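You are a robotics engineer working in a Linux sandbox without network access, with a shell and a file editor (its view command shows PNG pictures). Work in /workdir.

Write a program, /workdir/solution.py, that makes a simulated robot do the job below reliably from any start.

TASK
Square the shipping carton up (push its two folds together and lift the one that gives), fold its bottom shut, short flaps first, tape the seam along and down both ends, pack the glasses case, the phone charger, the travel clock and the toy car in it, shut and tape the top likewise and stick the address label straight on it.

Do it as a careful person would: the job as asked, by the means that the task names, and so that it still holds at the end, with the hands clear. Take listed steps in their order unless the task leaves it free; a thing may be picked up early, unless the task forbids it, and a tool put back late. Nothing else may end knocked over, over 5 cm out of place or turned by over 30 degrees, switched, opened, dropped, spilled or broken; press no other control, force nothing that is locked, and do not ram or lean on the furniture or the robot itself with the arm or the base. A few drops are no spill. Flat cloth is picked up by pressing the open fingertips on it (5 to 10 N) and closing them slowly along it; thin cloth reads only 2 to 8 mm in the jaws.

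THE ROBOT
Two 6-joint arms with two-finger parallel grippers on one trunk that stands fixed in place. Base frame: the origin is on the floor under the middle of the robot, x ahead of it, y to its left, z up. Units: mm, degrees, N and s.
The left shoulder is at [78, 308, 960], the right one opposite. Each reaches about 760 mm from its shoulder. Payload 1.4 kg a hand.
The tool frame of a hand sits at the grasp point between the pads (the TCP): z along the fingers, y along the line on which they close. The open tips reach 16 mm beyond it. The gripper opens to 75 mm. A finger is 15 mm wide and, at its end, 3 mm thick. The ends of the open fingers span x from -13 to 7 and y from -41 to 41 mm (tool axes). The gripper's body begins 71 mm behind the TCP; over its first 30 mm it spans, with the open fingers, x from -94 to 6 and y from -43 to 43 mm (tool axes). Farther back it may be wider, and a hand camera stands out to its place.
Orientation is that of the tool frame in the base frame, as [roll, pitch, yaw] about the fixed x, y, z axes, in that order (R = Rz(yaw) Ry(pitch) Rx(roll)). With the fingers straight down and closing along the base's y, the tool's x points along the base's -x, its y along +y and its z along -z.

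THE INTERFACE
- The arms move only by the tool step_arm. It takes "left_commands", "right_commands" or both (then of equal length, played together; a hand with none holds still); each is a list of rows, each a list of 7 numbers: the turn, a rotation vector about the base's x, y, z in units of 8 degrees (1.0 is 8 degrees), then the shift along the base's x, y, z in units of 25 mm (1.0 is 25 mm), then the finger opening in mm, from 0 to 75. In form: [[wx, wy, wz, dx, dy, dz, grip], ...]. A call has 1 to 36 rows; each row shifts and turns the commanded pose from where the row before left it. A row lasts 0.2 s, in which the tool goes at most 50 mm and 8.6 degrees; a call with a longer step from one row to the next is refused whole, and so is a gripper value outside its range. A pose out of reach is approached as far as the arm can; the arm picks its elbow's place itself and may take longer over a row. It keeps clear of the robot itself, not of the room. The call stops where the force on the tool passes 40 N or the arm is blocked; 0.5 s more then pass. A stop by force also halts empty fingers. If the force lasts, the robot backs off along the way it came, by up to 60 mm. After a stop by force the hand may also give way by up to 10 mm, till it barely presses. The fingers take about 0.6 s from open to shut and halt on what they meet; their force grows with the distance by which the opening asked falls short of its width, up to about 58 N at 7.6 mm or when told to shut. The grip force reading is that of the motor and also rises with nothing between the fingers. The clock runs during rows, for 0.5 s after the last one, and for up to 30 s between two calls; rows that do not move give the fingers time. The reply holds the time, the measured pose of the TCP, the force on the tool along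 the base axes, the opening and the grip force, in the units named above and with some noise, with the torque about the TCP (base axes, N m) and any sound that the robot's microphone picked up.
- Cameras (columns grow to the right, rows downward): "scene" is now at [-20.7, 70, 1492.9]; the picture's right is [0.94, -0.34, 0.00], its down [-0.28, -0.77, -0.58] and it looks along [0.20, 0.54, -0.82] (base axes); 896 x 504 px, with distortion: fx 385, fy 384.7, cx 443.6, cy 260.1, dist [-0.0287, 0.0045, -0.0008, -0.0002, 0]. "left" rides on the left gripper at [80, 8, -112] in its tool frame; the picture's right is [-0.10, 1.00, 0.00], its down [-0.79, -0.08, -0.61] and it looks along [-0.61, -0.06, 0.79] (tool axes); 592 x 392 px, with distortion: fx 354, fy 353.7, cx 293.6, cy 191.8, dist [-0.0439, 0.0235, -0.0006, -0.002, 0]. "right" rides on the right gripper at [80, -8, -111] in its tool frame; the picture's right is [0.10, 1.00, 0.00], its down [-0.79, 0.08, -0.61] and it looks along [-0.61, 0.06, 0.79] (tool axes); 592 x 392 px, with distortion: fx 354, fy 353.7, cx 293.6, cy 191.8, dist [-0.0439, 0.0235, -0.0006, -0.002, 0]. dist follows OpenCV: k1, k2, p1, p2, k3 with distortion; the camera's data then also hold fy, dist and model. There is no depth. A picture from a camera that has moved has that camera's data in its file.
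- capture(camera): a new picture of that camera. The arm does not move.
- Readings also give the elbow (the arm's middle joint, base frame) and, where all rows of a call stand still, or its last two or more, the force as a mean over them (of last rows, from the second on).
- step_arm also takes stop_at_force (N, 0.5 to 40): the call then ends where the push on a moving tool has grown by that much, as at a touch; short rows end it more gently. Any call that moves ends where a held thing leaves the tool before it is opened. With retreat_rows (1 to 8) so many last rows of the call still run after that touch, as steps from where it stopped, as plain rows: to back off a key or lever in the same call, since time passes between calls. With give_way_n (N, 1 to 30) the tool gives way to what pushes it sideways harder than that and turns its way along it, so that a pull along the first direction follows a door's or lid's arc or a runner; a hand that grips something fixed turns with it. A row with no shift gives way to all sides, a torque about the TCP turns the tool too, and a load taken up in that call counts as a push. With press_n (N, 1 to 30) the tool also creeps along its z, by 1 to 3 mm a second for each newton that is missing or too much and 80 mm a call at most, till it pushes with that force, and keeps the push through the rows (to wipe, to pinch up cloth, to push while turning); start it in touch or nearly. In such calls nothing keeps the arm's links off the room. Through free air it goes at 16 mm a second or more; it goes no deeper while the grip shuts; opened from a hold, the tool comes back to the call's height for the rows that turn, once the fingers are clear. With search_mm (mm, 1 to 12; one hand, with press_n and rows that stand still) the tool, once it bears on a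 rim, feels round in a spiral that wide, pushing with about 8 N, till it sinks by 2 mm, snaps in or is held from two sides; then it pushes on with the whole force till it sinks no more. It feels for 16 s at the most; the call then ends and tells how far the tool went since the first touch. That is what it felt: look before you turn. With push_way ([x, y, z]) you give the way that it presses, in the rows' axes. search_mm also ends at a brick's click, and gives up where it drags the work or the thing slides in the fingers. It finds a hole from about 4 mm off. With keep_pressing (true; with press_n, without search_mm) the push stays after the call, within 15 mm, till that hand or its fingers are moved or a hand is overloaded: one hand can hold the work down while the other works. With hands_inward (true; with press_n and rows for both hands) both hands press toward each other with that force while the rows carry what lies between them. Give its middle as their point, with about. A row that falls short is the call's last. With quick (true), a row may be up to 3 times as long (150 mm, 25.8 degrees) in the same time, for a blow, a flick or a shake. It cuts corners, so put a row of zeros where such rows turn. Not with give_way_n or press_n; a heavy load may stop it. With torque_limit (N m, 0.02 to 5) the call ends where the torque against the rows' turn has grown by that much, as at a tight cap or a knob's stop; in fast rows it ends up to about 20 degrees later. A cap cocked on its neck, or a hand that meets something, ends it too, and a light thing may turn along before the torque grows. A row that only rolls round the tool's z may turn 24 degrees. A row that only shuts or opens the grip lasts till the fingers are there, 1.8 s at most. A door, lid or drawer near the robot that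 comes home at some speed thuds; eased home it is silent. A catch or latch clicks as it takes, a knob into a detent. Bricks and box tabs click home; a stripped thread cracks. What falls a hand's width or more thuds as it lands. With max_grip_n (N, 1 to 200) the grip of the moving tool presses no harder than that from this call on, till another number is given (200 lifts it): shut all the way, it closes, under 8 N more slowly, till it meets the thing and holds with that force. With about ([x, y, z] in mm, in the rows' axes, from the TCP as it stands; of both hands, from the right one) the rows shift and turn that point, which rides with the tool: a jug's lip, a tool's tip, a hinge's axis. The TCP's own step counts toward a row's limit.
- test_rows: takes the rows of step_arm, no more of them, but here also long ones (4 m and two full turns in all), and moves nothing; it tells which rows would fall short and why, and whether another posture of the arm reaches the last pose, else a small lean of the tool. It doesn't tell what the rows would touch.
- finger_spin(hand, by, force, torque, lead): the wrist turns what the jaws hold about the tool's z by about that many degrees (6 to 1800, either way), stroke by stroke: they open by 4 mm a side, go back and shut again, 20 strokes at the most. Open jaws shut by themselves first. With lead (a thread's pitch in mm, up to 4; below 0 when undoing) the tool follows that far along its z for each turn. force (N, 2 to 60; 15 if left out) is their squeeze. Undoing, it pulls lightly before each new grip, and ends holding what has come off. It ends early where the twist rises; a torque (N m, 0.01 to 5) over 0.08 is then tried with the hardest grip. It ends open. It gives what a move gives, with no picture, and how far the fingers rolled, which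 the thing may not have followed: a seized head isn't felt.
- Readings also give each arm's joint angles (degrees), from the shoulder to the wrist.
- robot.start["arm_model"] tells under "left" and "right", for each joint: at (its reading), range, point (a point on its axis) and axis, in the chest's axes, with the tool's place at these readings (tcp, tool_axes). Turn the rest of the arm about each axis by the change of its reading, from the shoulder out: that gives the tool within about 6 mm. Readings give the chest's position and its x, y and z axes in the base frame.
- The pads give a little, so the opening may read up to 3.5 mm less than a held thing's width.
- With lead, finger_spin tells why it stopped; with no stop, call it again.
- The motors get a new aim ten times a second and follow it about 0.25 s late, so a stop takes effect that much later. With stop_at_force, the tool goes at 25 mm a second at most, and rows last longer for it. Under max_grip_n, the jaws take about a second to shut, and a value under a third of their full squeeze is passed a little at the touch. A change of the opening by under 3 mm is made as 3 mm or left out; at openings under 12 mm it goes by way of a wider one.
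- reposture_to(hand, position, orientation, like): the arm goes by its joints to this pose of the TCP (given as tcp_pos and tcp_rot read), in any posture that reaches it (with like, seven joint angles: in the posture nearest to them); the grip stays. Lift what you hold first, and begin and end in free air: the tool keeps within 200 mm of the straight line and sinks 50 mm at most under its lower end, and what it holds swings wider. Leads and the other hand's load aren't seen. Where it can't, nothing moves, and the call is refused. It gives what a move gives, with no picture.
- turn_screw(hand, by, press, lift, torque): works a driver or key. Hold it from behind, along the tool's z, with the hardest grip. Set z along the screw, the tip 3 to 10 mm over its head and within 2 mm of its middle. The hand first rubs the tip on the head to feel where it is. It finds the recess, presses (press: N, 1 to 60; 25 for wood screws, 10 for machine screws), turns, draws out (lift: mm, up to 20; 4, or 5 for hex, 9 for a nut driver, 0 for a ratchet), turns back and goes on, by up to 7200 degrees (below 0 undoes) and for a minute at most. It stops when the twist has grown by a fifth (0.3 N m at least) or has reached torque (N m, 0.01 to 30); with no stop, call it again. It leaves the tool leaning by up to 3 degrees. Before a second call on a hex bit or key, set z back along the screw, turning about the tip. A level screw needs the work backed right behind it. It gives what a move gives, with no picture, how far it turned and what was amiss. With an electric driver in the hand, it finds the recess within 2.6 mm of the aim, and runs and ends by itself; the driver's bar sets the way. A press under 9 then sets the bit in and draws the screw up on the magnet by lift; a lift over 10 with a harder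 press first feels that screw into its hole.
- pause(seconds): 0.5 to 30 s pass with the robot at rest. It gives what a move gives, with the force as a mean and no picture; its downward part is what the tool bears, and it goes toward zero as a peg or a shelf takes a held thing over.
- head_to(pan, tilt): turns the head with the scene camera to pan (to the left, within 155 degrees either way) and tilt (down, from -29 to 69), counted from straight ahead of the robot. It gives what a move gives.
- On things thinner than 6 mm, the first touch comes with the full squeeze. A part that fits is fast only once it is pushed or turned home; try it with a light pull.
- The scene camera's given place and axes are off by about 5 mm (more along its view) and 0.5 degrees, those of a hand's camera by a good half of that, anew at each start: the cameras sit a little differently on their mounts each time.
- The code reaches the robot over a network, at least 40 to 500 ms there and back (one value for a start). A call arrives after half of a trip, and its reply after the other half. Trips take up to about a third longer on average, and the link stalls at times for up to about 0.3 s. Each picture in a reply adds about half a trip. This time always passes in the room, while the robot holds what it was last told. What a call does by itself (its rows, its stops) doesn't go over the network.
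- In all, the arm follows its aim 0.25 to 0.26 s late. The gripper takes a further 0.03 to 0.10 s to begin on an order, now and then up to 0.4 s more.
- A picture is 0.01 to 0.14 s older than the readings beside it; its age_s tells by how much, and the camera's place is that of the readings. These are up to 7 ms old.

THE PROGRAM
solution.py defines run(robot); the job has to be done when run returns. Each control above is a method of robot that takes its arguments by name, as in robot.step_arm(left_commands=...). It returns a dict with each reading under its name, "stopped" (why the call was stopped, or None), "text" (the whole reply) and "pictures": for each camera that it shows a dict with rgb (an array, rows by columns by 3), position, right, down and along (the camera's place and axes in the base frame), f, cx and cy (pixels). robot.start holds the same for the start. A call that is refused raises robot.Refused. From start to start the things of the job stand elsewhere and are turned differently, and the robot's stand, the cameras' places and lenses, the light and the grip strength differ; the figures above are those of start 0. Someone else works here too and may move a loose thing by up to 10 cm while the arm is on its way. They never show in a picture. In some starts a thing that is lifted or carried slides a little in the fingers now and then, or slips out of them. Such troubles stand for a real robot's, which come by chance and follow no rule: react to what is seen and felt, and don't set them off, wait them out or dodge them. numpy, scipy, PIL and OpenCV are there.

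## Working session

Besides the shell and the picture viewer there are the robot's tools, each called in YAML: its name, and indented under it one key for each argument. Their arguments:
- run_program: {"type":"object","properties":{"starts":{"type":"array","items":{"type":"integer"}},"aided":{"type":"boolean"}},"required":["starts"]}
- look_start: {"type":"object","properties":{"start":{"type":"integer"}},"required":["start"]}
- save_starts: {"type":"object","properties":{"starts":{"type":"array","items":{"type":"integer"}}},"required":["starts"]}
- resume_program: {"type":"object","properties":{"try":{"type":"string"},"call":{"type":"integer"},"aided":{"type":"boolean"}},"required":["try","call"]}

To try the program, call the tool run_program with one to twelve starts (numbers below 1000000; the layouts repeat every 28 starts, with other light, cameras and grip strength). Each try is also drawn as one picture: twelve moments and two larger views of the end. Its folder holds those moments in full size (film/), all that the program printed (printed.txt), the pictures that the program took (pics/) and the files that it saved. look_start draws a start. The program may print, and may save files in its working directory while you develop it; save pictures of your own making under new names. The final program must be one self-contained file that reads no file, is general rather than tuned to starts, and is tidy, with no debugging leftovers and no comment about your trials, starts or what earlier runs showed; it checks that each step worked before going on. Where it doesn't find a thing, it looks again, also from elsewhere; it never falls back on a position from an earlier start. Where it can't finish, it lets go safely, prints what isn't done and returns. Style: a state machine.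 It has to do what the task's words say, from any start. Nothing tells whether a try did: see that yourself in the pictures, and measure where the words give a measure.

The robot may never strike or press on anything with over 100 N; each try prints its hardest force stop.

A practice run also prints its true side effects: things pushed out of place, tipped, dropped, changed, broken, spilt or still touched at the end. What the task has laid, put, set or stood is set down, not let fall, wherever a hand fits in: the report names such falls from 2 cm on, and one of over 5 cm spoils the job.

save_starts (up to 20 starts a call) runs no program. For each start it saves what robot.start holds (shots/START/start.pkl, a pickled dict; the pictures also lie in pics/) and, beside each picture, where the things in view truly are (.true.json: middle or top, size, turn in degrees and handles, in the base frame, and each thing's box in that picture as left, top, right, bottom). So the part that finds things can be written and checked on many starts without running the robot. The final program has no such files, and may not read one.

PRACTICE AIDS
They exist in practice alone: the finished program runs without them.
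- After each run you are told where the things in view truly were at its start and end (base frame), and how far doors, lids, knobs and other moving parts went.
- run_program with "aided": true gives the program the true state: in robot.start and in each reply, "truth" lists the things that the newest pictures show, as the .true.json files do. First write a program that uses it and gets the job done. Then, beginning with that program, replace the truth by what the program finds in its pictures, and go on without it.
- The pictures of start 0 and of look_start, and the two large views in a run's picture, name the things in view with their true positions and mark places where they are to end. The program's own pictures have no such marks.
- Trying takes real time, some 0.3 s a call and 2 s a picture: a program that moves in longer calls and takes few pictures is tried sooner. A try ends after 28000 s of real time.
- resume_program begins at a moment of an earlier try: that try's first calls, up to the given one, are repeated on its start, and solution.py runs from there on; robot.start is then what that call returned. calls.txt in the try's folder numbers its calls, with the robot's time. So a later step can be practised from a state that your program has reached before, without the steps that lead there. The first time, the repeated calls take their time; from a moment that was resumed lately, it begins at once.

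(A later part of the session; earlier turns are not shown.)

run_program:
  starts: [53,54,55,56,57,58,59,60,61,62,63,64]
  aided: true

```text
start 53: the program ran to its end; ended at 1616 s after 641 calls; force stops 0; side effects: none; picture: runs/094_start53/film.png
truly, at the start (base frame, mm): glasses case middle [390.0, -398.0, 762.0], turned -99.0 degrees; shipping carton inside top [448.0, -16.0, 818.0], turned -96.0 degrees; phone charger middle [315.0, -305.0, 758.0], turned -105.0 degrees; travel clock middle [298.0, -378.0, 772.0], turned -96.0 degrees; toy car middle [283.0, -455.0, 763.0], turned -98.0 degrees; address label middle [560.0, -439.0, 815.0], turned -79.0 degrees; shipping carton left bottom flap middle [412.0, 23.0, 748.0], turned to 0.0 degrees (shut 90.0, open 0.0); shipping carton front bottom flap middle [404.0, -11.0, 742.0], turned to 0.0 degrees (shut 90.0, open 0.0); lost property tray middle [345.0, -389.0, 747.0], turned -101.0 degrees; shipping carton back bottom flap middle [389.0, -160.0, 751.0], turned to 0.0 degrees (shut 90.0, open 0.0); shipping carton right bottom flap middle [389.0, -195.0, 744.0], turned to -0.0 degrees (shut 90.0, open 0.0); shipping carton left wall middle [496.0, 14.0, 748.0], turned to 2.0 degrees (shut 90.0, open 0.0); shipping carton back wall middle [477.0, -169.0, 751.0], turned to 178.0 degrees (shut 90.0, open 0.0); shipping carton right wall middle [473.0, -205.0, 744.0], turned to 2.0 degrees (shut 90.0, open 0.0); shipping carton left top flap middle [581.0, 6.0, 748.0], turned to 0.0 degrees (shut 90.0, open 0.0); shipping carton front top flap middle [581.0, -30.0, 742.0], turned to 0.0 degrees (shut 90.0, open 0.0)
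truly, at the end (base frame, mm): address label middle [411.0, -187.0, 845.0], turned 18.0 degrees
truly, parts that move: shipping carton left bottom flap turns from 90 (shut) to 0 (open) degrees: 0 at the start, -0.7 to 163.3 on the way, 89.7 at the end; shipping carton front bottom flap turns from 90 (shut) to 0 (open) degrees: 0 at the start, -0.3 to 90.3 on the way, 90 at the end; shipping carton back bottom flap turns from 90 (shut) to 0 (open) degrees: 0 at the start, -1.7 to 90.3 on the way, 90 at the end; shipping carton right bottom flap turns from 90 (shut) to 0 (open) degrees: -0 at the start, -0.1 to 162.3 on the way, 89.7 at the end; shipping carton left wall turns from 90 (shut) to 0 (open) degrees: 2 at the start, 2 to 135 on the way, 89.2 at the end; shipping carton back wall turns from 90 (shut) to 0 (open) degrees: 178 at the start, 45 to 178 on the way, 90.8 at the end; shipping carton right wall turns from 90 (shut) to 0 (open) degrees: 2 at the start, 2 to 89.2 on the way, 89.2 at the end; shipping carton left top flap turns from 90 (shut) to 0 (open) degrees: 0 at the start, 0 to 134 on the way, 90 at the end

start 54: the program ran to its end; ended at 1386 s after 597 calls; force stops 0; side effects: none; picture: runs/094_start54/film.png
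truly, at the start (base frame, mm): glasses case middle [487.0, -403.0, 762.0], turned -73.0 degrees; shipping carton inside top [475.0, 25.0, 818.0], turned -94.0 degrees; phone charger middle [379.0, -351.0, 758.0], turned -79.0 degrees; travel clock middle [395.0, -425.0, 772.0], turned -70.0 degrees; toy car middle [415.0, -500.0, 763.0], turned -72.0 degrees; address label middle [665.0, -358.0, 815.0], turned -101.0 degrees; shipping carton front bottom flap middle [431.0, 28.0, 742.0], turned to 0.0 degrees (shut 90.0, open 0.0); shipping carton left bottom flap middle [438.0, 63.0, 748.0], turned to 0.0 degrees (shut 90.0, open 0.0); shipping carton back bottom flap middle [420.0, -121.0, 751.0], turned to 0.0 degrees (shut 90.0, open 0.0); shipping carton right bottom flap middle [422.0, -157.0, 744.0], turned to -0.0 degrees (shut 90.0, open 0.0); lost property tray middle [442.0, -414.0, 747.0], turned -75.0 degrees; shipping carton left wall middle [523.0, 57.0, 748.0], turned to 2.0 degrees (shut 90.0, open 0.0); shipping carton back wall middle [509.0, -128.0, 751.0], turned to 178.0 degrees (shut 90.0, open 0.0); shipping carton right wall middle [506.0, -163.0, 744.0], turned to 2.0 degrees (shut 90.0, open 0.0); shipping carton left top flap middle [607.0, 50.0, 748.0], turned to 0.0 degrees (shut 90.0, open 0.0); shipping carton front top flap middle [609.0, 15.0, 742.0], turned to 0.0 degrees (shut 90.0, open 0.0)
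truly, at the end (base frame, mm): shipping carton middle [512.0, -42.0, 792.0], turned -67.0 degrees; address label middle [433.0, -127.0, 845.0], turned 24.0 degrees
truly, parts that move: shipping carton front bottom flap turns from 90 (shut) to 0 (open) degrees: 0 at the start, 0 to 90.3 on the way, 90 at the end; shipping carton left bottom flap turns from 90 (shut) to 0 (open) degrees: 0 at the start, -1.1 to 165.4 on the way, 89.7 at the end; shipping carton back bottom flap turns from 90 (shut) to 0 (open) degrees: 0 at the start, -1.3 to 90.3 on the way, 90 at the end; shipping carton right bottom flap turns from 90 (shut) to 0 (open) degrees: -0 at the start, -0 to 163.1 on the way, 89.7 at the end; shipping carton left wall turns from 90 (shut) to 0 (open) degrees: 2 at the start, 2 to 135 on the way, 87.6 at the end; shipping carton back wall turns from 90 (shut) to 0 (open) degrees: 178 at the start, 45 to 178 on the way, 92.4 at the end; shipping carton right wall turns from 90 (shut) to 0 (open) degrees: 2 at the start, 2 to 92.4 on the way, 87.6 at the end; shipping carton left top flap turns from 90 (shut) to 0 (open) degrees: 0 at the start, 0 to 132.5 on the way, 90 at the end
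548 stick_label something is in the hand's way

start 55: the program ran to its end; ended at 1431 s after 622 calls; force stops 0; side effects: lp gun is still touched; picture: runs/094_start55/film.png
truly, at the start (base frame, mm): glasses case middle [306.0, -433.0, 762.0], turned 170.0 degrees; shipping carton inside top [403.0, 24.0, 818.0], turned -88.0 degrees; phone charger middle [401.0, -361.0, 758.0], turned 164.0 degrees; travel clock middle [328.0, -342.0, 772.0], turned 173.0 degrees; toy car middle [252.0, -325.0, 763.0], turned 171.0 degrees; address label middle [515.0, -417.0, 815.0], turned -96.0 degrees; shipping carton left bottom flap middle [362.0, 58.0, 748.0], turned to 0.0 degrees (shut 90.0, open 0.0); shipping carton front bottom flap middle [359.0, 23.0, 742.0], turned to 0.0 degrees (shut 90.0, open 0.0); shipping carton right bottom flap middle [369.0, -162.0, 744.0], turned to -0.0 degrees (shut 90.0, open 0.0); lost property tray middle [316.0, -388.0, 747.0], turned 168.0 degrees; shipping carton back bottom flap middle [364.0, -127.0, 751.0], turned to 0.0 degrees (shut 90.0, open 0.0); shipping carton left wall middle [447.0, 60.0, 748.0], turned to 2.0 degrees (shut 90.0, open 0.0); shipping carton back wall middle [452.0, -125.0, 751.0], turned to 178.0 degrees (shut 90.0, open 0.0); shipping carton left top flap middle [532.0, 63.0, 748.0], turned to 0.0 degrees (shut 90.0, open 0.0); shipping carton front top flap middle [537.0, 28.0, 742.0], turned to 0.0 degrees (shut 90.0, open 0.0); label feeder middle [540.0, -420.0, 777.0], turned -96.0 degrees
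truly, at the end (base frame, mm): shipping carton middle [519.0, -85.0, 792.0], turned -69.0 degrees; address label middle [515.0, -417.0, 815.0], turned -96.0 degrees; red tape gun middle [421.0, -67.0, 996.0], turned -70.0 degrees; shipping carton right top flap middle [474.0, -183.0, 839.0], turned to 90.0 degrees (shut 90.0, open 0.0); shipping carton back top flap middle [412.0, -129.0, 843.0], turned to 90.2 degrees (shut 90.0, open 0.0); shipping carton right wall middle [488.0, -218.0, 792.0], turned to 88.9 degrees (shut 90.0, open 0.0); shipping carton back wall middle [377.0, -143.0, 792.0], turned to 91.1 degrees (shut 90.0, open 0.0); shipping carton front top flap middle [483.0, -99.0, 843.0], turned to 90.3 degrees (shut 90.0, open 0.0); shipping carton front bottom flap middle [483.0, -99.0, 742.0], turned to 90.0 degrees (shut 90.0, open 0.0); shipping carton left wall middle [407.0, -10.0, 792.0], turned to 88.9 degrees (shut 90.0, open 0.0); lost property tray middle [316.0, -388.0, 747.0], turned 168.0 degrees; label feeder middle [540.0, -420.0, 777.0], turned -96.0 degrees; carton leaflet middle [784.0, -144.0, 873.0], turned -114.0 degrees
truly, parts that move: shipping carton left bottom flap turns from 90 (shut) to 0 (open) degrees: 0 at the start, -0.3 to 163.9 on the way, 89.7 at the end; shipping carton front bottom flap turns from 90 (shut) to 0 (open) degrees: 0 at the start, 0 to 90.3 on the way, 90 at the end; shipping carton right bottom flap turns from 90 (shut) to 0 (open) degrees: -0 at the start, -0 to 163.6 on the way, 89.7 at the end; shipping carton back bottom flap turns from 90 (shut) to 0 (open) degrees: 0 at the start, -1.7 to 90.3 on the way, 90 at the end; shipping carton left wall turns from 90 (shut) to 0 (open) degrees: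 2 at the start, 2 to 135 on the way, 88.9 at the end; shipping carton back wall turns from 90 (shut) to 0 (open) degrees: 178 at the start, 45 to 178 on the way, 91.1 at the end; shipping carton left top flap turns from 90 (shut) to 0 (open) degrees: 0 at the start, 0 to 132 on the way, 90 at the end; shipping carton front top flap turns from 90 (shut) to 0 (open) degrees: 0 at the start, -0.5 to 90.3 on the way, 90.3 at the end
536 tape something is in the hand's way
564 tape something is in the hand's way
595 tape something is in the hand's way
622 tape something is in the hand's way

start 56: the program ran to its end; ended at 86 s after 34 calls; force stops 2, the hardest at 49 N; side effects: none; picture: runs/094_start56/film.png
truly, at the start (base frame, mm): glasses case middle [431.0, 255.0, 762.0], turned -33.0 degrees; shipping carton inside top [51.0, 463.0, 818.0], turned -35.0 degrees; phone charger middle [315.0, 227.0, 758.0], turned -39.0 degrees; travel clock middle [375.0, 180.0, 772.0], turned -30.0 degrees; toy car middle [438.0, 135.0, 763.0], turned -32.0 degrees; address label middle [499.0, 394.0, 815.0], turned -35.0 degrees; shipping carton back top flap middle [251.0, 485.0, 751.0], turned to 0.0 degrees (shut 90.0, open 0.0); shipping carton back wall middle [199.0, 413.0, 751.0], turned to 178.0 degrees (shut 90.0, open 0.0); shipping carton right bottom flap middle [179.0, 323.0, 744.0], turned to -0.0 degrees (shut 90.0, open 0.0); label feeder middle [514.0, 416.0, 777.0], turned -35.0 degrees; shipping carton back bottom flap middle [148.0, 341.0, 751.0], turned to 0.0 degrees (shut 90.0, open 0.0); lost property tray middle [404.0, 218.0, 747.0], turned -35.0 degrees; carton leaflet middle [341.0, 723.0, 873.0], turned -35.0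 degrees; shipping carton left top flap middle [98.0, 589.0, 748.0], turned to 0.0 degrees (shut 90.0, open 0.0); shipping carton left wall middle [49.0, 520.0, 748.0], turned to 2.0 degrees (shut 90.0, open 0.0); shipping carton left bottom flap middle [-1.0, 451.0, 748.0], turned to 0.0 degrees (shut 90.0, open 0.0)
truly, at the end (base frame, mm): glasses case middle [431.0, 255.0, 762.0], turned -33.0 degrees; phone charger middle [315.0, 227.0, 758.0], turned -39.0 degrees; travel clock middle [375.0, 180.0, 772.0], turned -30.0 degrees; toy car middle [438.0, 135.0, 763.0], turned -32.0 degrees; address label middle [499.0, 394.0, 815.0], turned -35.0 degrees
truly, parts that move: shipping carton back top flap turns from 90 (shut) to 0 (open) degrees: 0 at the start, 0 to 0 on the way, 0 at the end; shipping carton back wall turns from 90 (shut) to 0 (open) degrees: 178 at the start, 178 to 178 on the way, 178 at the end; shipping carton right bottom flap turns from 90 (shut) to 0 (open) degrees: -0 at the start, -0 to -0 on the way, -0 at the end; shipping carton back bottom flap turns from 90 (shut) to 0 (open) degrees: 0 at the start, 0 to 0 on the way, 0 at the end; shipping carton left top flap turns from 90 (shut) to 0 (open) degrees: 0 at the start, 0 to 0 on the way, 0 at the end; shipping carton left wall turns from 90 (shut) to 0 (open) degrees: 2 at the start, 2 to 2 on the way, 2 at the end; shipping carton left bottom flap turns from 90 (shut) to 0 (open) degrees: 0 at the start, 0 to 0 on the way, 0 at the end
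3 look_round the arm was stopped (stopped in row 11 (right hand
8 look_round the arm was stopped (stopped in row 7 (right hand)
22 look_round the flat carton is not to be seen
34 look_round the flat carton is not to be seen

start 57: the program ran to its end; ended at 1778 s after 702 calls; force stops 0; side effects: none; picture: runs/094_start57/film.png
truly, at the start (base frame, mm): glasses case middle [306.0, -437.0, 762.0], turned -122.0 degrees; shipping carton inside top [504.0, -52.0, 818.0], turned -124.0 degrees; phone charger middle [274.0, -322.0, 758.0], turned -128.0 degrees; travel clock middle [229.0, -383.0, 772.0], turned -119.0 degrees; toy car middle [185.0, -448.0, 763.0], turned -121.0 degrees; address label middle [447.0, -502.0, 815.0], turned -124.0 degrees; shipping carton back bottom flap middle [383.0, -152.0, 751.0], turned to 0.0 degrees (shut 90.0, open 0.0); shipping carton right bottom flap middle [367.0, -183.0, 744.0], turned to -0.0 degrees (shut 90.0, open 0.0); lost property tray middle [267.0, -412.0, 747.0], turned -124.0 degrees; shipping carton front bottom flap middle [467.0, -27.0, 742.0], turned to 0.0 degrees (shut 90.0, open 0.0); shipping carton left bottom flap middle [490.0, 0.0, 748.0], turned to 0.0 degrees (shut 90.0, open 0.0); shipping carton right wall middle [437.0, -231.0, 744.0], turned to 2.0 degrees (shut 90.0, open 0.0); shipping carton back wall middle [457.0, -201.0, 751.0], turned to 178.0 degrees (shut 90.0, open 0.0); shipping carton right top flap middle [508.0, -278.0, 744.0], turned to -0.0 degrees (shut 90.0, open 0.0); shipping carton left wall middle [560.0, -48.0, 748.0], turned to 2.0 degrees (shut 90.0, open 0.0); shipping carton back top flap middle [531.0, -251.0, 751.0], turned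 to 0.0 degrees (shut 90.0, open 0.0)
truly, at the end (base frame, mm): shipping carton middle [554.0, -27.0, 792.0], turned -73.0 degrees; address label middle [471.0, -99.0, 845.0], turned 14.0 degrees
truly, parts that move: shipping carton back bottom flap turns from 90 (shut) to 0 (open) degrees: 0 at the start, -2.7 to 90.3 on the way, 90 at the end; shipping carton right bottom flap turns from 90 (shut) to 0 (open) degrees: -0 at the start, -1 to 165 on the way, 89.7 at the end; shipping carton front bottom flap turns from 90 (shut) to 0 (open) degrees: 0 at the start, -0.4 to 90.3 on the way, 90 at the end; shipping carton left bottom flap turns from 90 (shut) to 0 (open) degrees: 0 at the start, 0 to 165.1 on the way, 89.7 at the end; shipping carton right wall turns from 90 (shut) to 0 (open) degrees: 2 at the start, 2 to 89.3 on the way, 87.5 at the end; shipping carton back wall turns from 90 (shut) to 0 (open) degrees: 178 at the start, 45 to 178 on the way, 92.5 at the end; shipping carton right top flap turns from 90 (shut) to 0 (open) degrees: -0 at the start, -0.6 to 164.2 on the way, 90 at the end; shipping carton left wall turns from 90 (shut) to 0 (open) degrees: 2 at the start, 2 to 135 on the way, 87.5 at the end
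101 square_up the carton has fallen flat again
488 fold_long_flaps something is in the hand's way
495 fold_long_flaps something is in the hand's way

start 58: the program ran to its end; ended at 1770 s after 656 calls; force stops 0; side effects: none; picture: runs/094_start58/film.png
truly, at the start (base frame, mm): shipping carton middle [483.0, 196.0, 742.0], turned -57.0 degrees; glasses case middle [618.0, -252.0, 762.0], turned -74.0 degrees; shipping carton inside top [445.0, 172.0, 818.0], turned -57.0 degrees; phone charger middle [511.0, -200.0, 758.0], turned -80.0 degrees; travel clock middle [526.0, -274.0, 772.0], turned -71.0 degrees; toy car middle [546.0, -349.0, 763.0], turned -73.0 degrees; address label middle [767.0, -205.0, 815.0], turned -73.0 degrees; shipping carton left bottom flap middle [393.0, 179.0, 748.0], turned to 0.0 degrees (shut 90.0, open 0.0); shipping carton front bottom flap middle [408.0, 148.0, 742.0], turned to 0.0 degrees (shut 90.0, open 0.0); shipping carton left wall middle [464.0, 225.0, 748.0], turned to 2.0 degrees (shut 90.0, open 0.0); shipping carton back bottom flap middle [489.0, 21.0, 751.0], turned to 0.0 degrees (shut 90.0, open 0.0); shipping carton right bottom flap middle [511.0, -6.0, 744.0], turned to -0.0 degrees (shut 90.0, open 0.0); shipping carton left top flap middle [536.0, 271.0, 748.0], turned to 0.0 degrees (shut 90.0, open 0.0); shipping carton back wall middle [564.0, 69.0, 751.0], turned to 178.0 degrees (shut 90.0, open 0.0); shipping carton front top flap middle [558.0, 243.0, 742.0], turned to 0.0 degrees (shut 90.0, open 0.0); shipping carton back top flap middle [639.0, 117.0, 751.0], turned to 0.0 degrees (shut 90.0, open 0.0)
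truly, at the end (base frame, mm): address label middle [504.0, 60.0, 845.0], turned -140.0 degrees
truly, parts that move: shipping carton left bottom flap turns from 90 (shut) to 0 (open) degrees: 0 at the start, -1.3 to 165.4 on the way, 89.7 at the end; shipping carton front bottom flap turns from 90 (shut) to 0 (open) degrees: 0 at the start, 0 to 90.4 on the way, 90 at the end; shipping carton left wall turns from 90 (shut) to 0 (open) degrees: 2 at the start, 2 to 135 on the way, 88 at the end; shipping carton back bottom flap turns from 90 (shut) to 0 (open) degrees: 0 at the start, -1.4 to 90.4 on the way, 90 at the end; shipping carton right bottom flap turns from 90 (shut) to 0 (open) degrees: -0 at the start, -0.1 to 164.7 on the way, 89.7 at the end; shipping carton left top flap turns from 90 (shut) to 0 (open) degrees: 0 at the start, 0 to 131.8 on the way, 89.9 at the end; shipping carton back wall turns from 90 (shut) to 0 (open) degrees: 178 at the start, 45 to 178 on the way, 92 at the end; shipping carton front top flap turns from 90 (shut) to 0 (open) degrees: 0 at the start, -0.4 to 90.3 on the way, 90.2 at the end
109 fold_short_flaps the carton is out of square
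585 stick_label something is in the hand's way
597 stick_label something is in the hand's way
610 stick_label something is in the hand's way

start 59: the program ran to its end; ended at 2510 s after 906 calls; force stops 1, the hardest at 63 N; side effects: none; picture: runs/094_start59/film.png
truly, at the start (base frame, mm): glasses case middle [478.0, -279.0, 762.0], turned -87.0 degrees; shipping carton inside top [429.0, 145.0, 818.0], turned -112.0 degrees; phone charger middle [386.0, -203.0, 758.0], turned -93.0 degrees; travel clock middle [383.0, -278.0, 772.0], turned -84.0 degrees; toy car middle [385.0, -356.0, 763.0], turned -86.0 degrees; address label middle [600.0, -232.0, 815.0], turned -75.0 degrees; shipping carton back bottom flap middle [332.0, 23.0, 751.0], turned to 0.0 degrees (shut 90.0, open 0.0); shipping carton front bottom flap middle [388.0, 162.0, 742.0], turned to 0.0 degrees (shut 90.0, open 0.0); shipping carton left bottom flap middle [404.0, 193.0, 748.0], turned to 0.0 degrees (shut 90.0, open 0.0); shipping carton back wall middle [414.0, -10.0, 751.0], turned to 178.0 degrees (shut 90.0, open 0.0); shipping carton right wall middle [401.0, -43.0, 744.0], turned to 2.0 degrees (shut 90.0, open 0.0); shipping carton left wall middle [483.0, 162.0, 748.0], turned to 2.0 degrees (shut 90.0, open 0.0); shipping carton back top flap middle [497.0, -43.0, 751.0], turned to 0.0 degrees (shut 90.0, open 0.0); shipping carton right top flap middle [480.0, -74.0, 744.0], turned to -0.0 degrees (shut 90.0, open 0.0); lost property tray middle [432.0, -280.0, 747.0], turned -89.0 degrees; shipping carton front top flap middle [552.0, 96.0, 742.0], turned to 0.0 degrees (shut 90.0, open 0.0)
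truly, at the end (base frame, mm): shipping carton middle [569.0, 75.0, 792.0], turned -47.0 degrees; address label middle [465.0, 31.0, 845.0], turned -138.0 degrees
truly, parts that move: shipping carton back bottom flap turns from 90 (shut) to 0 (open) degrees: 0 at the start, -2.4 to 90.3 on the way, 90 at the end; shipping carton front bottom flap turns from 90 (shut) to 0 (open) degrees: 0 at the start, -2 to 90.4 on the way, 90 at the end; shipping carton left bottom flap turns from 90 (shut) to 0 (open) degrees: 0 at the start, -0.3 to 165.5 on the way, 89.7 at the end; shipping carton back wall turns from 90 (shut) to 0 (open) degrees: 178 at the start, 45 to 178 on the way, 92 at the end; shipping carton right wall turns from 90 (shut) to 0 (open) degrees: 2 at the start, 2 to 89.3 on the way, 88 at the end; shipping carton left wall turns from 90 (shut) to 0 (open) degrees: 2 at the start, 2 to 135 on the way, 88 at the end; shipping carton back top flap turns from 90 (shut) to 0 (open) degrees: 0 at the start, -4 to 90.4 on the way, 90.3 at the end; shipping carton right top flap turns from 90 (shut) to 0 (open) degrees: -0 at the start, -1.6 to 163.7 on the way, 90 at the end
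78 square_up the arm was stopped (stopped in row 1 (left hand):
125 square_up the carton has fallen flat again
165 square_up the carton has fallen flat again
306 tape something is in the hand's way
580 fold_long_flaps a long flap still stands up
616 fold_long_flaps a long flap still stands up
658 fold_long_flaps the arm was stopped (stopped in row 1 (right hand)
784 tape something is in the hand's way
811 tape something is in the hand's way

start 60: the program ran to its end; ended at 576 s after 254 calls; force stops 1, the hardest at 44 N; side effects: none; picture: runs/094_start60/film.png
truly, at the start (base frame, mm): shipping carton middle [363.0, 254.0, 742.0], turned -48.0 degrees; glasses case middle [625.0, -88.0, 762.0], turned -50.0 degrees; shipping carton inside top [330.0, 224.0, 818.0], turned -48.0 degrees; phone charger middle [506.0, -83.0, 758.0], turned -56.0 degrees; travel clock middle [550.0, -145.0, 772.0], turned -47.0 degrees; toy car middle [598.0, -206.0, 763.0], turned -49.0 degrees; address label middle [754.0, -11.0, 815.0], turned -55.0 degrees; shipping carton right bottom flap middle [424.0, 60.0, 744.0], turned to -0.0 degrees (shut 90.0, open 0.0); shipping carton back bottom flap middle [398.0, 83.0, 751.0], turned to 0.0 degrees (shut 90.0, open 0.0); shipping carton left bottom flap middle [277.0, 223.0, 748.0], turned to 0.0 degrees (shut 90.0, open 0.0); shipping carton front bottom flap middle [297.0, 195.0, 742.0], turned to 0.0 degrees (shut 90.0, open 0.0); shipping carton left wall middle [340.0, 280.0, 748.0], turned to 2.0 degrees (shut 90.0, open 0.0); shipping carton back wall middle [464.0, 143.0, 751.0], turned to 178.0 degrees (shut 90.0, open 0.0); lost property tray middle [589.0, -116.0, 747.0], turned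 -52.0 degrees; shipping carton left top flap middle [403.0, 337.0, 748.0], turned to 0.0 degrees (shut 90.0, open 0.0); shipping carton front top flap middle [429.0, 313.0, 742.0], turned to 0.0 degrees (shut 90.0, open 0.0)
truly, at the end (base frame, mm): shipping carton middle [529.0, 160.0, 895.0], turned -151.0 degrees; glasses case middle [625.0, -88.0, 762.0], turned -50.0 degrees; phone charger middle [506.0, -83.0, 758.0], turned -56.0 degrees; travel clock middle [550.0, -145.0, 772.0], turned -47.0 degrees; toy car middle [598.0, -206.0, 763.0], turned -49.0 degrees; address label middle [754.0, -11.0, 815.0], turned -55.0 degrees
truly, parts that move: shipping carton right bottom flap turns from 90 (shut) to 0 (open) degrees: -0 at the start, -0 to 172 on the way, 102 at the end; shipping carton back bottom flap turns from 90 (shut) to 0 (open) degrees: 0 at the start, -1.4 to 4 on the way, 1.2 at the end; shipping carton left bottom flap turns from 90 (shut) to 0 (open) degrees: 0 at the start, -0.3 to 163.9 on the way, 135.9 at the end; shipping carton front bottom flap turns from 90 (shut) to 0 (open) degrees: 0 at the start, 0 to 5.4 on the way, 0.7 at the end; shipping carton left wall turns from 90 (shut) to 0 (open) degrees: 2 at the start, 2 to 135 on the way, 86.3 at the end; shipping carton back wall turns from 90 (shut) to 0 (open) degrees: 178 at the start, 45 to 178 on the way, 93.7 at the end; shipping carton left top flap turns from 90 (shut) to 0 (open) degrees: 0 at the start, 0 to 0 on the way, -0 at the end; shipping carton front top flap turns from 90 (shut) to 0 (open) degrees: 0 at the start, -0.5 to 1.3 on the way, -0.2 at the end
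98 square_up the carton has fallen flat again
143 square_up the carton has fallen flat again
203 fold_short_flaps the carton is out of square
234 fold_short_flaps the arm was stopped (stopped in row 2 (left hand):
243 recover the arm was stopped (stopped in row 14 (right hand
254 recover the carton is not to be seen

start 61: the program ran to its end; ended at 1687 s after 682 calls; force stops 0; side effects: none; picture: runs/094_start61/film.png
truly, at the start (base frame, mm): shipping carton middle [440.0, 84.0, 742.0], turned -104.0 degrees; glasses case middle [234.0, -360.0, 762.0], turned 92.0 degrees; phone charger middle [324.0, -438.0, 758.0], turned 86.0 degrees; travel clock middle [328.0, -363.0, 772.0], turned 95.0 degrees; toy car middle [328.0, -285.0, 763.0], turned 93.0 degrees; address label middle [496.0, -348.0, 815.0], turned -104.0 degrees; shipping carton back bottom flap middle [317.0, -40.0, 751.0], turned to 0.0 degrees (shut 90.0, open 0.0); lost property tray middle [280.0, -361.0, 747.0], turned 90.0 degrees; shipping carton right bottom flap middle [313.0, -75.0, 744.0], turned to -0.0 degrees (shut 90.0, open 0.0); shipping carton front bottom flap middle [354.0, 105.0, 742.0], turned to 0.0 degrees (shut 90.0, open 0.0); shipping carton left bottom flap middle [366.0, 138.0, 748.0], turned to 0.0 degrees (shut 90.0, open 0.0); shipping carton back wall middle [404.0, -62.0, 751.0], turned to 178.0 degrees (shut 90.0, open 0.0); shipping carton right wall middle [395.0, -96.0, 744.0], turned to 2.0 degrees (shut 90.0, open 0.0); label feeder middle [521.0, -354.0, 777.0], turned -104.0 degrees; shipping carton left wall middle [448.0, 118.0, 748.0], turned to 2.0 degrees (shut 90.0, open 0.0); shipping carton right top flap middle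 [477.0, -116.0, 744.0], turned to -0.0 degrees (shut 90.0, open 0.0)
truly, at the end (base frame, mm): shipping carton middle [590.0, 89.0, 792.0], turned -46.0 degrees; address label middle [482.0, 34.0, 845.0], turned -136.0 degrees
truly, parts that move: shipping carton back bottom flap turns from 90 (shut) to 0 (open) degrees: 0 at the start, -2.4 to 90.3 on the way, 90 at the end; shipping carton right bottom flap turns from 90 (shut) to 0 (open) degrees: -0 at the start, -1.1 to 165.1 on the way, 89.7 at the end; shipping carton front bottom flap turns from 90 (shut) to 0 (open) degrees: 0 at the start, -0.2 to 90.3 on the way, 90 at the end; shipping carton left bottom flap turns from 90 (shut) to 0 (open) degrees: 0 at the start, -0.8 to 165.8 on the way, 89.7 at the end; shipping carton back wall turns from 90 (shut) to 0 (open) degrees: 178 at the start, 45 to 178 on the way, 92.4 at the end; shipping carton right wall turns from 90 (shut) to 0 (open) degrees: 2 at the start, 2 to 92.4 on the way, 87.6 at the end; shipping carton left wall turns from 90 (shut) to 0 (open) degrees: 2 at the start, 2 to 135 on the way, 87.6 at the end; shipping carton right top flap turns from 90 (shut) to 0 (open) degrees: -0 at the start, -0.4 to 165.1 on the way, 90 at the end
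99 square_up the carton has fallen flat again
337 tip_over the carton has not turned over

start 62: the program ran to its end; ended at 1668 s after 716 calls; force stops 0; side effects: none; picture: runs/094_start62/film.png
truly, at the start (base frame, mm): shipping carton middle [527.0, 34.0, 742.0], turned -101.0 degrees; glasses case middle [545.0, -399.0, 762.0], turned -113.0 degrees; shipping carton inside top [483.0, 43.0, 818.0], turned -101.0 degrees; phone charger middle [496.0, -291.0, 758.0], turned -119.0 degrees; travel clock middle [461.0, -358.0, 772.0], turned -110.0 degrees; toy car middle [427.0, -428.0, 763.0], turned -112.0 degrees; address label middle [718.0, -343.0, 815.0], turned -68.0 degrees; shipping carton front bottom flap middle [440.0, 51.0, 742.0], turned to 0.0 degrees (shut 90.0, open 0.0); shipping carton left bottom flap middle [450.0, 85.0, 748.0], turned to 0.0 degrees (shut 90.0, open 0.0); shipping carton back bottom flap middle [411.0, -96.0, 751.0], turned to 0.0 degrees (shut 90.0, open 0.0); shipping carton right bottom flap middle [408.0, -131.0, 744.0], turned to -0.0 degrees (shut 90.0, open 0.0); shipping carton left wall middle [534.0, 69.0, 748.0], turned to 2.0 degrees (shut 90.0, open 0.0); shipping carton back wall middle [498.0, -113.0, 751.0], turned to 178.0 degrees (shut 90.0, open 0.0); shipping carton right wall middle [491.0, -147.0, 744.0], turned to 2.0 degrees (shut 90.0, open 0.0); lost property tray middle [503.0, -380.0, 747.0], turned -115.0 degrees; shipping carton left top flap middle [617.0, 52.0, 748.0], turned to 0.0 degrees (shut 90.0, open 0.0)
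truly, at the end (base frame, mm): address label middle [563.0, -58.0, 845.0], turned 10.0 degrees
truly, parts that move: shipping carton front bottom flap turns from 90 (shut) to 0 (open) degrees: 0 at the start, 0 to 90.4 on the way, 90 at the end; shipping carton left bottom flap turns from 90 (shut) to 0 (open) degrees: 0 at the start, -0.8 to 166.9 on the way, 89.7 at the end; shipping carton back bottom flap turns from 90 (shut) to 0 (open) degrees: 0 at the start, -1.7 to 90.3 on the way, 90 at the end; shipping carton right bottom flap turns from 90 (shut) to 0 (open) degrees: -0 at the start, -0.3 to 165.8 on the way, 89.7 at the end; shipping carton left wall turns from 90 (shut) to 0 (open) degrees: 2 at the start, 2 to 135 on the way, 90 at the end; shipping carton back wall turns from 90 (shut) to 0 (open) degrees: 178 at the start, 45 to 178 on the way, 90 at the end; shipping carton right wall turns from 90 (shut) to 0 (open) degrees: 2 at the start, 2 to 90 on the way, 90 at the end; shipping carton left top flap turns from 90 (shut) to 0 (open) degrees: 0 at the start, -0.2 to 129.6 on the way, 89.9 at the end
658 smooth_label the label does not lie straight on the carton
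679 smooth_label the label does not lie straight on the carton
697 smooth_label the label does not lie straight on the carton
716 smooth_label the label does not lie straight on the carton

start 63: the program ran to its end; ended at 2289 s after 885 calls; force stops 0; side effects: lp carton front top is still touched; lp gun is still touched; picture: runs/094_start63/film.png
truly, at the start (base frame, mm): shipping carton middle [499.0, 232.0, 742.0], turned -80.0 degrees; glasses case middle [507.0, -178.0, 762.0], turned 102.0 degrees; phone charger middle [610.0, -239.0, 758.0], turned 96.0 degrees; travel clock middle [600.0, -164.0, 772.0], turned 105.0 degrees; toy car middle [587.0, -87.0, 763.0], turned 103.0 degrees; shipping carton back bottom flap middle [438.0, 69.0, 751.0], turned to 0.0 degrees (shut 90.0, open 0.0); shipping carton front bottom flap middle [411.0, 216.0, 742.0], turned to 0.0 degrees (shut 90.0, open 0.0); shipping carton left bottom flap middle [409.0, 252.0, 748.0], turned to 0.0 degrees (shut 90.0, open 0.0); shipping carton right bottom flap middle [448.0, 35.0, 744.0], turned to -0.0 degrees (shut 90.0, open 0.0); shipping carton back wall middle [526.0, 85.0, 751.0], turned to 178.0 degrees (shut 90.0, open 0.0); shipping carton left wall middle [492.0, 267.0, 748.0], turned to 2.0 degrees (shut 90.0, open 0.0); lost property tray middle [553.0, -170.0, 747.0], turned 100.0 degrees; shipping carton back top flap middle [613.0, 101.0, 751.0], turned to 0.0 degrees (shut 90.0, open 0.0); shipping carton front top flap middle [586.0, 248.0, 742.0], turned to 0.0 degrees (shut 90.0, open 0.0); shipping carton left top flap middle [576.0, 282.0, 748.0], turned to 0.0 degrees (shut 90.0, open 0.0)
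truly, at the end (base frame, mm): shipping carton middle [384.0, 2.0, 792.0], turned 145.0 degrees; address label middle [732.0, -202.0, 815.0], turned -65.0 degrees; shipping carton left top flap middle [489.0, 22.0, 839.0], turned to 90.0 degrees (shut 90.0, open 0.0); shipping carton left wall middle [520.0, -1.0, 792.0], turned to 90.7 degrees (shut 90.0, open 0.0); red tape gun middle [266.0, 189.0, 917.0], turned -33.0 degrees; shipping carton front top flap middle [406.0, 33.0, 843.0], turned to 90.3 degrees (shut 90.0, open 0.0); shipping carton back top flap middle [452.0, 95.0, 843.0], turned to 90.2 degrees (shut 90.0, open 0.0); shipping carton back wall middle [474.0, 126.0, 792.0], turned to 89.3 degrees (shut 90.0, open 0.0); shipping carton right top flap middle [369.0, 106.0, 839.0], turned to 90.0 degrees (shut 90.0, open 0.0); shipping carton right wall middle [338.0, 128.0, 792.0], turned to 90.7 degrees (shut 90.0, open 0.0); lost property tray middle [553.0, -171.0, 747.0], turned 100.0 degrees; label feeder middle [756.0, -191.0, 777.0], turned -65.0 degrees; carton leaflet middle [881.0, 148.0, 873.0], turned -82.0 degrees
truly, parts that move: shipping carton back bottom flap turns from 90 (shut) to 0 (open) degrees: 0 at the start, -1.2 to 90.3 on the way, 90 at the end; shipping carton front bottom flap turns from 90 (shut) to 0 (open) degrees: 0 at the start, -0.1 to 90.4 on the way, 90 at the end; shipping carton left bottom flap turns from 90 (shut) to 0 (open) degrees: 0 at the start, -0.6 to 165.2 on the way, 89.7 at the end; shipping carton right bottom flap turns from 90 (shut) to 0 (open) degrees: -0 at the start, -0.2 to 166.3 on the way, 89.7 at the end; shipping carton back wall turns from 90 (shut) to 0 (open) degrees: 178 at the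 start, 45 to 178 on the way, 89.3 at the end; shipping carton left wall turns from 90 (shut) to 0 (open) degrees: 2 at the start, 2 to 135 on the way, 90.7 at the end; shipping carton back top flap turns from 90 (shut) to 0 (open) degrees: 0 at the start, -4.9 to 90.3 on the way, 90.2 at the end; shipping carton front top flap turns from 90 (shut) to 0 (open) degrees: 0 at the start, -1 to 90.3 on the way, 90.3 at the end
101 square_up the carton has fallen flat again
144 square_up the carton has fallen flat again
186 square_up the carton has fallen flat again
418 tape the arm was stopped (stopped in row 9 (left hand):
439 tape the hand has missed the tape gun
762 tape the arm was stopped (out of reach)
804 tape the arm was stopped (out of reach)
842 tape the arm was stopped (out of reach)
885 tape the arm was stopped (out of reach)

start 64: the program ran to its end; ended at 1731 s after 686 calls; force stops 0; side effects: none; picture: runs/094_start64/film.png
truly, at the start (base frame, mm): shipping carton middle [462.0, 203.0, 742.0], turned -75.0 degrees; glasses case middle [516.0, -234.0, 762.0], turned 29.0 degrees; shipping carton inside top [419.0, 192.0, 818.0], turned -75.0 degrees; phone charger middle [488.0, -350.0, 758.0], turned 23.0 degrees; travel clock middle [557.0, -319.0, 772.0], turned 32.0 degrees; toy car middle [626.0, -284.0, 763.0], turned 30.0 degrees; address label middle [702.0, -152.0, 815.0], turned -78.0 degrees; shipping carton front bottom flap middle [376.0, 181.0, 742.0], turned to 0.0 degrees (shut 90.0, open 0.0); shipping carton left bottom flap middle [371.0, 216.0, 748.0], turned to 0.0 degrees (shut 90.0, open 0.0); shipping carton back bottom flap middle [414.0, 36.0, 751.0], turned to 0.0 degrees (shut 90.0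, open 0.0); shipping carton right bottom flap middle [427.0, 3.0, 744.0], turned to -0.0 degrees (shut 90.0, open 0.0); shipping carton left wall middle [454.0, 237.0, 748.0], turned to 2.0 degrees (shut 90.0, open 0.0); shipping carton back wall middle [500.0, 58.0, 751.0], turned to 178.0 degrees (shut 90.0, open 0.0); shipping carton left top flap middle [536.0, 259.0, 748.0], turned to 0.0 degrees (shut 90.0, open 0.0); shipping carton front top flap middle [548.0, 226.0, 742.0], turned to 0.0 degrees (shut 90.0, open 0.0); lost property tray middle [537.0, -275.0, 747.0], turned 27.0 degrees
truly, at the end (base frame, mm): shipping carton middle [599.0, 59.0, 792.0], turned -50.0 degrees; address label middle [487.0, 22.0, 845.0], turned -139.0 degrees
truly, parts that move: shipping carton front bottom flap turns from 90 (shut) to 0 (open) degrees: 0 at the start, -1.7 to 90.4 on the way, 90 at the end; shipping carton left bottom flap turns from 90 (shut) to 0 (open) degrees: 0 at the start, -0.6 to 164 on the way, 89.7 at the end; shipping carton back bottom flap turns from 90 (shut) to 0 (open) degrees: 0 at the start, -1.5 to 90.3 on the way, 90 at the end; shipping carton right bottom flap turns from 90 (shut) to 0 (open) degrees: -0 at the start, -0 to 165.4 on the way, 89.7 at the end; shipping carton left wall turns from 90 (shut) to 0 (open) degrees: 2 at the start, 2 to 135 on the way, 90.7 at the end; shipping carton back wall turns from 90 (shut) to 0 (open) degrees: 178 at the start, 45 to 178 on the way, 89.3 at the end; shipping carton left top flap turns from 90 (shut) to 0 (open) degrees: 0 at the start, 0 to 130.3 on the way, 90 at the end; shipping carton front top flap turns from 90 (shut) to 0 (open) degrees: 0 at the start, -0.7 to 90.3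 on the way, 90.1 at the end
527 tape the arm was stopped (out of reach)
532 recover the arm has no free way
```

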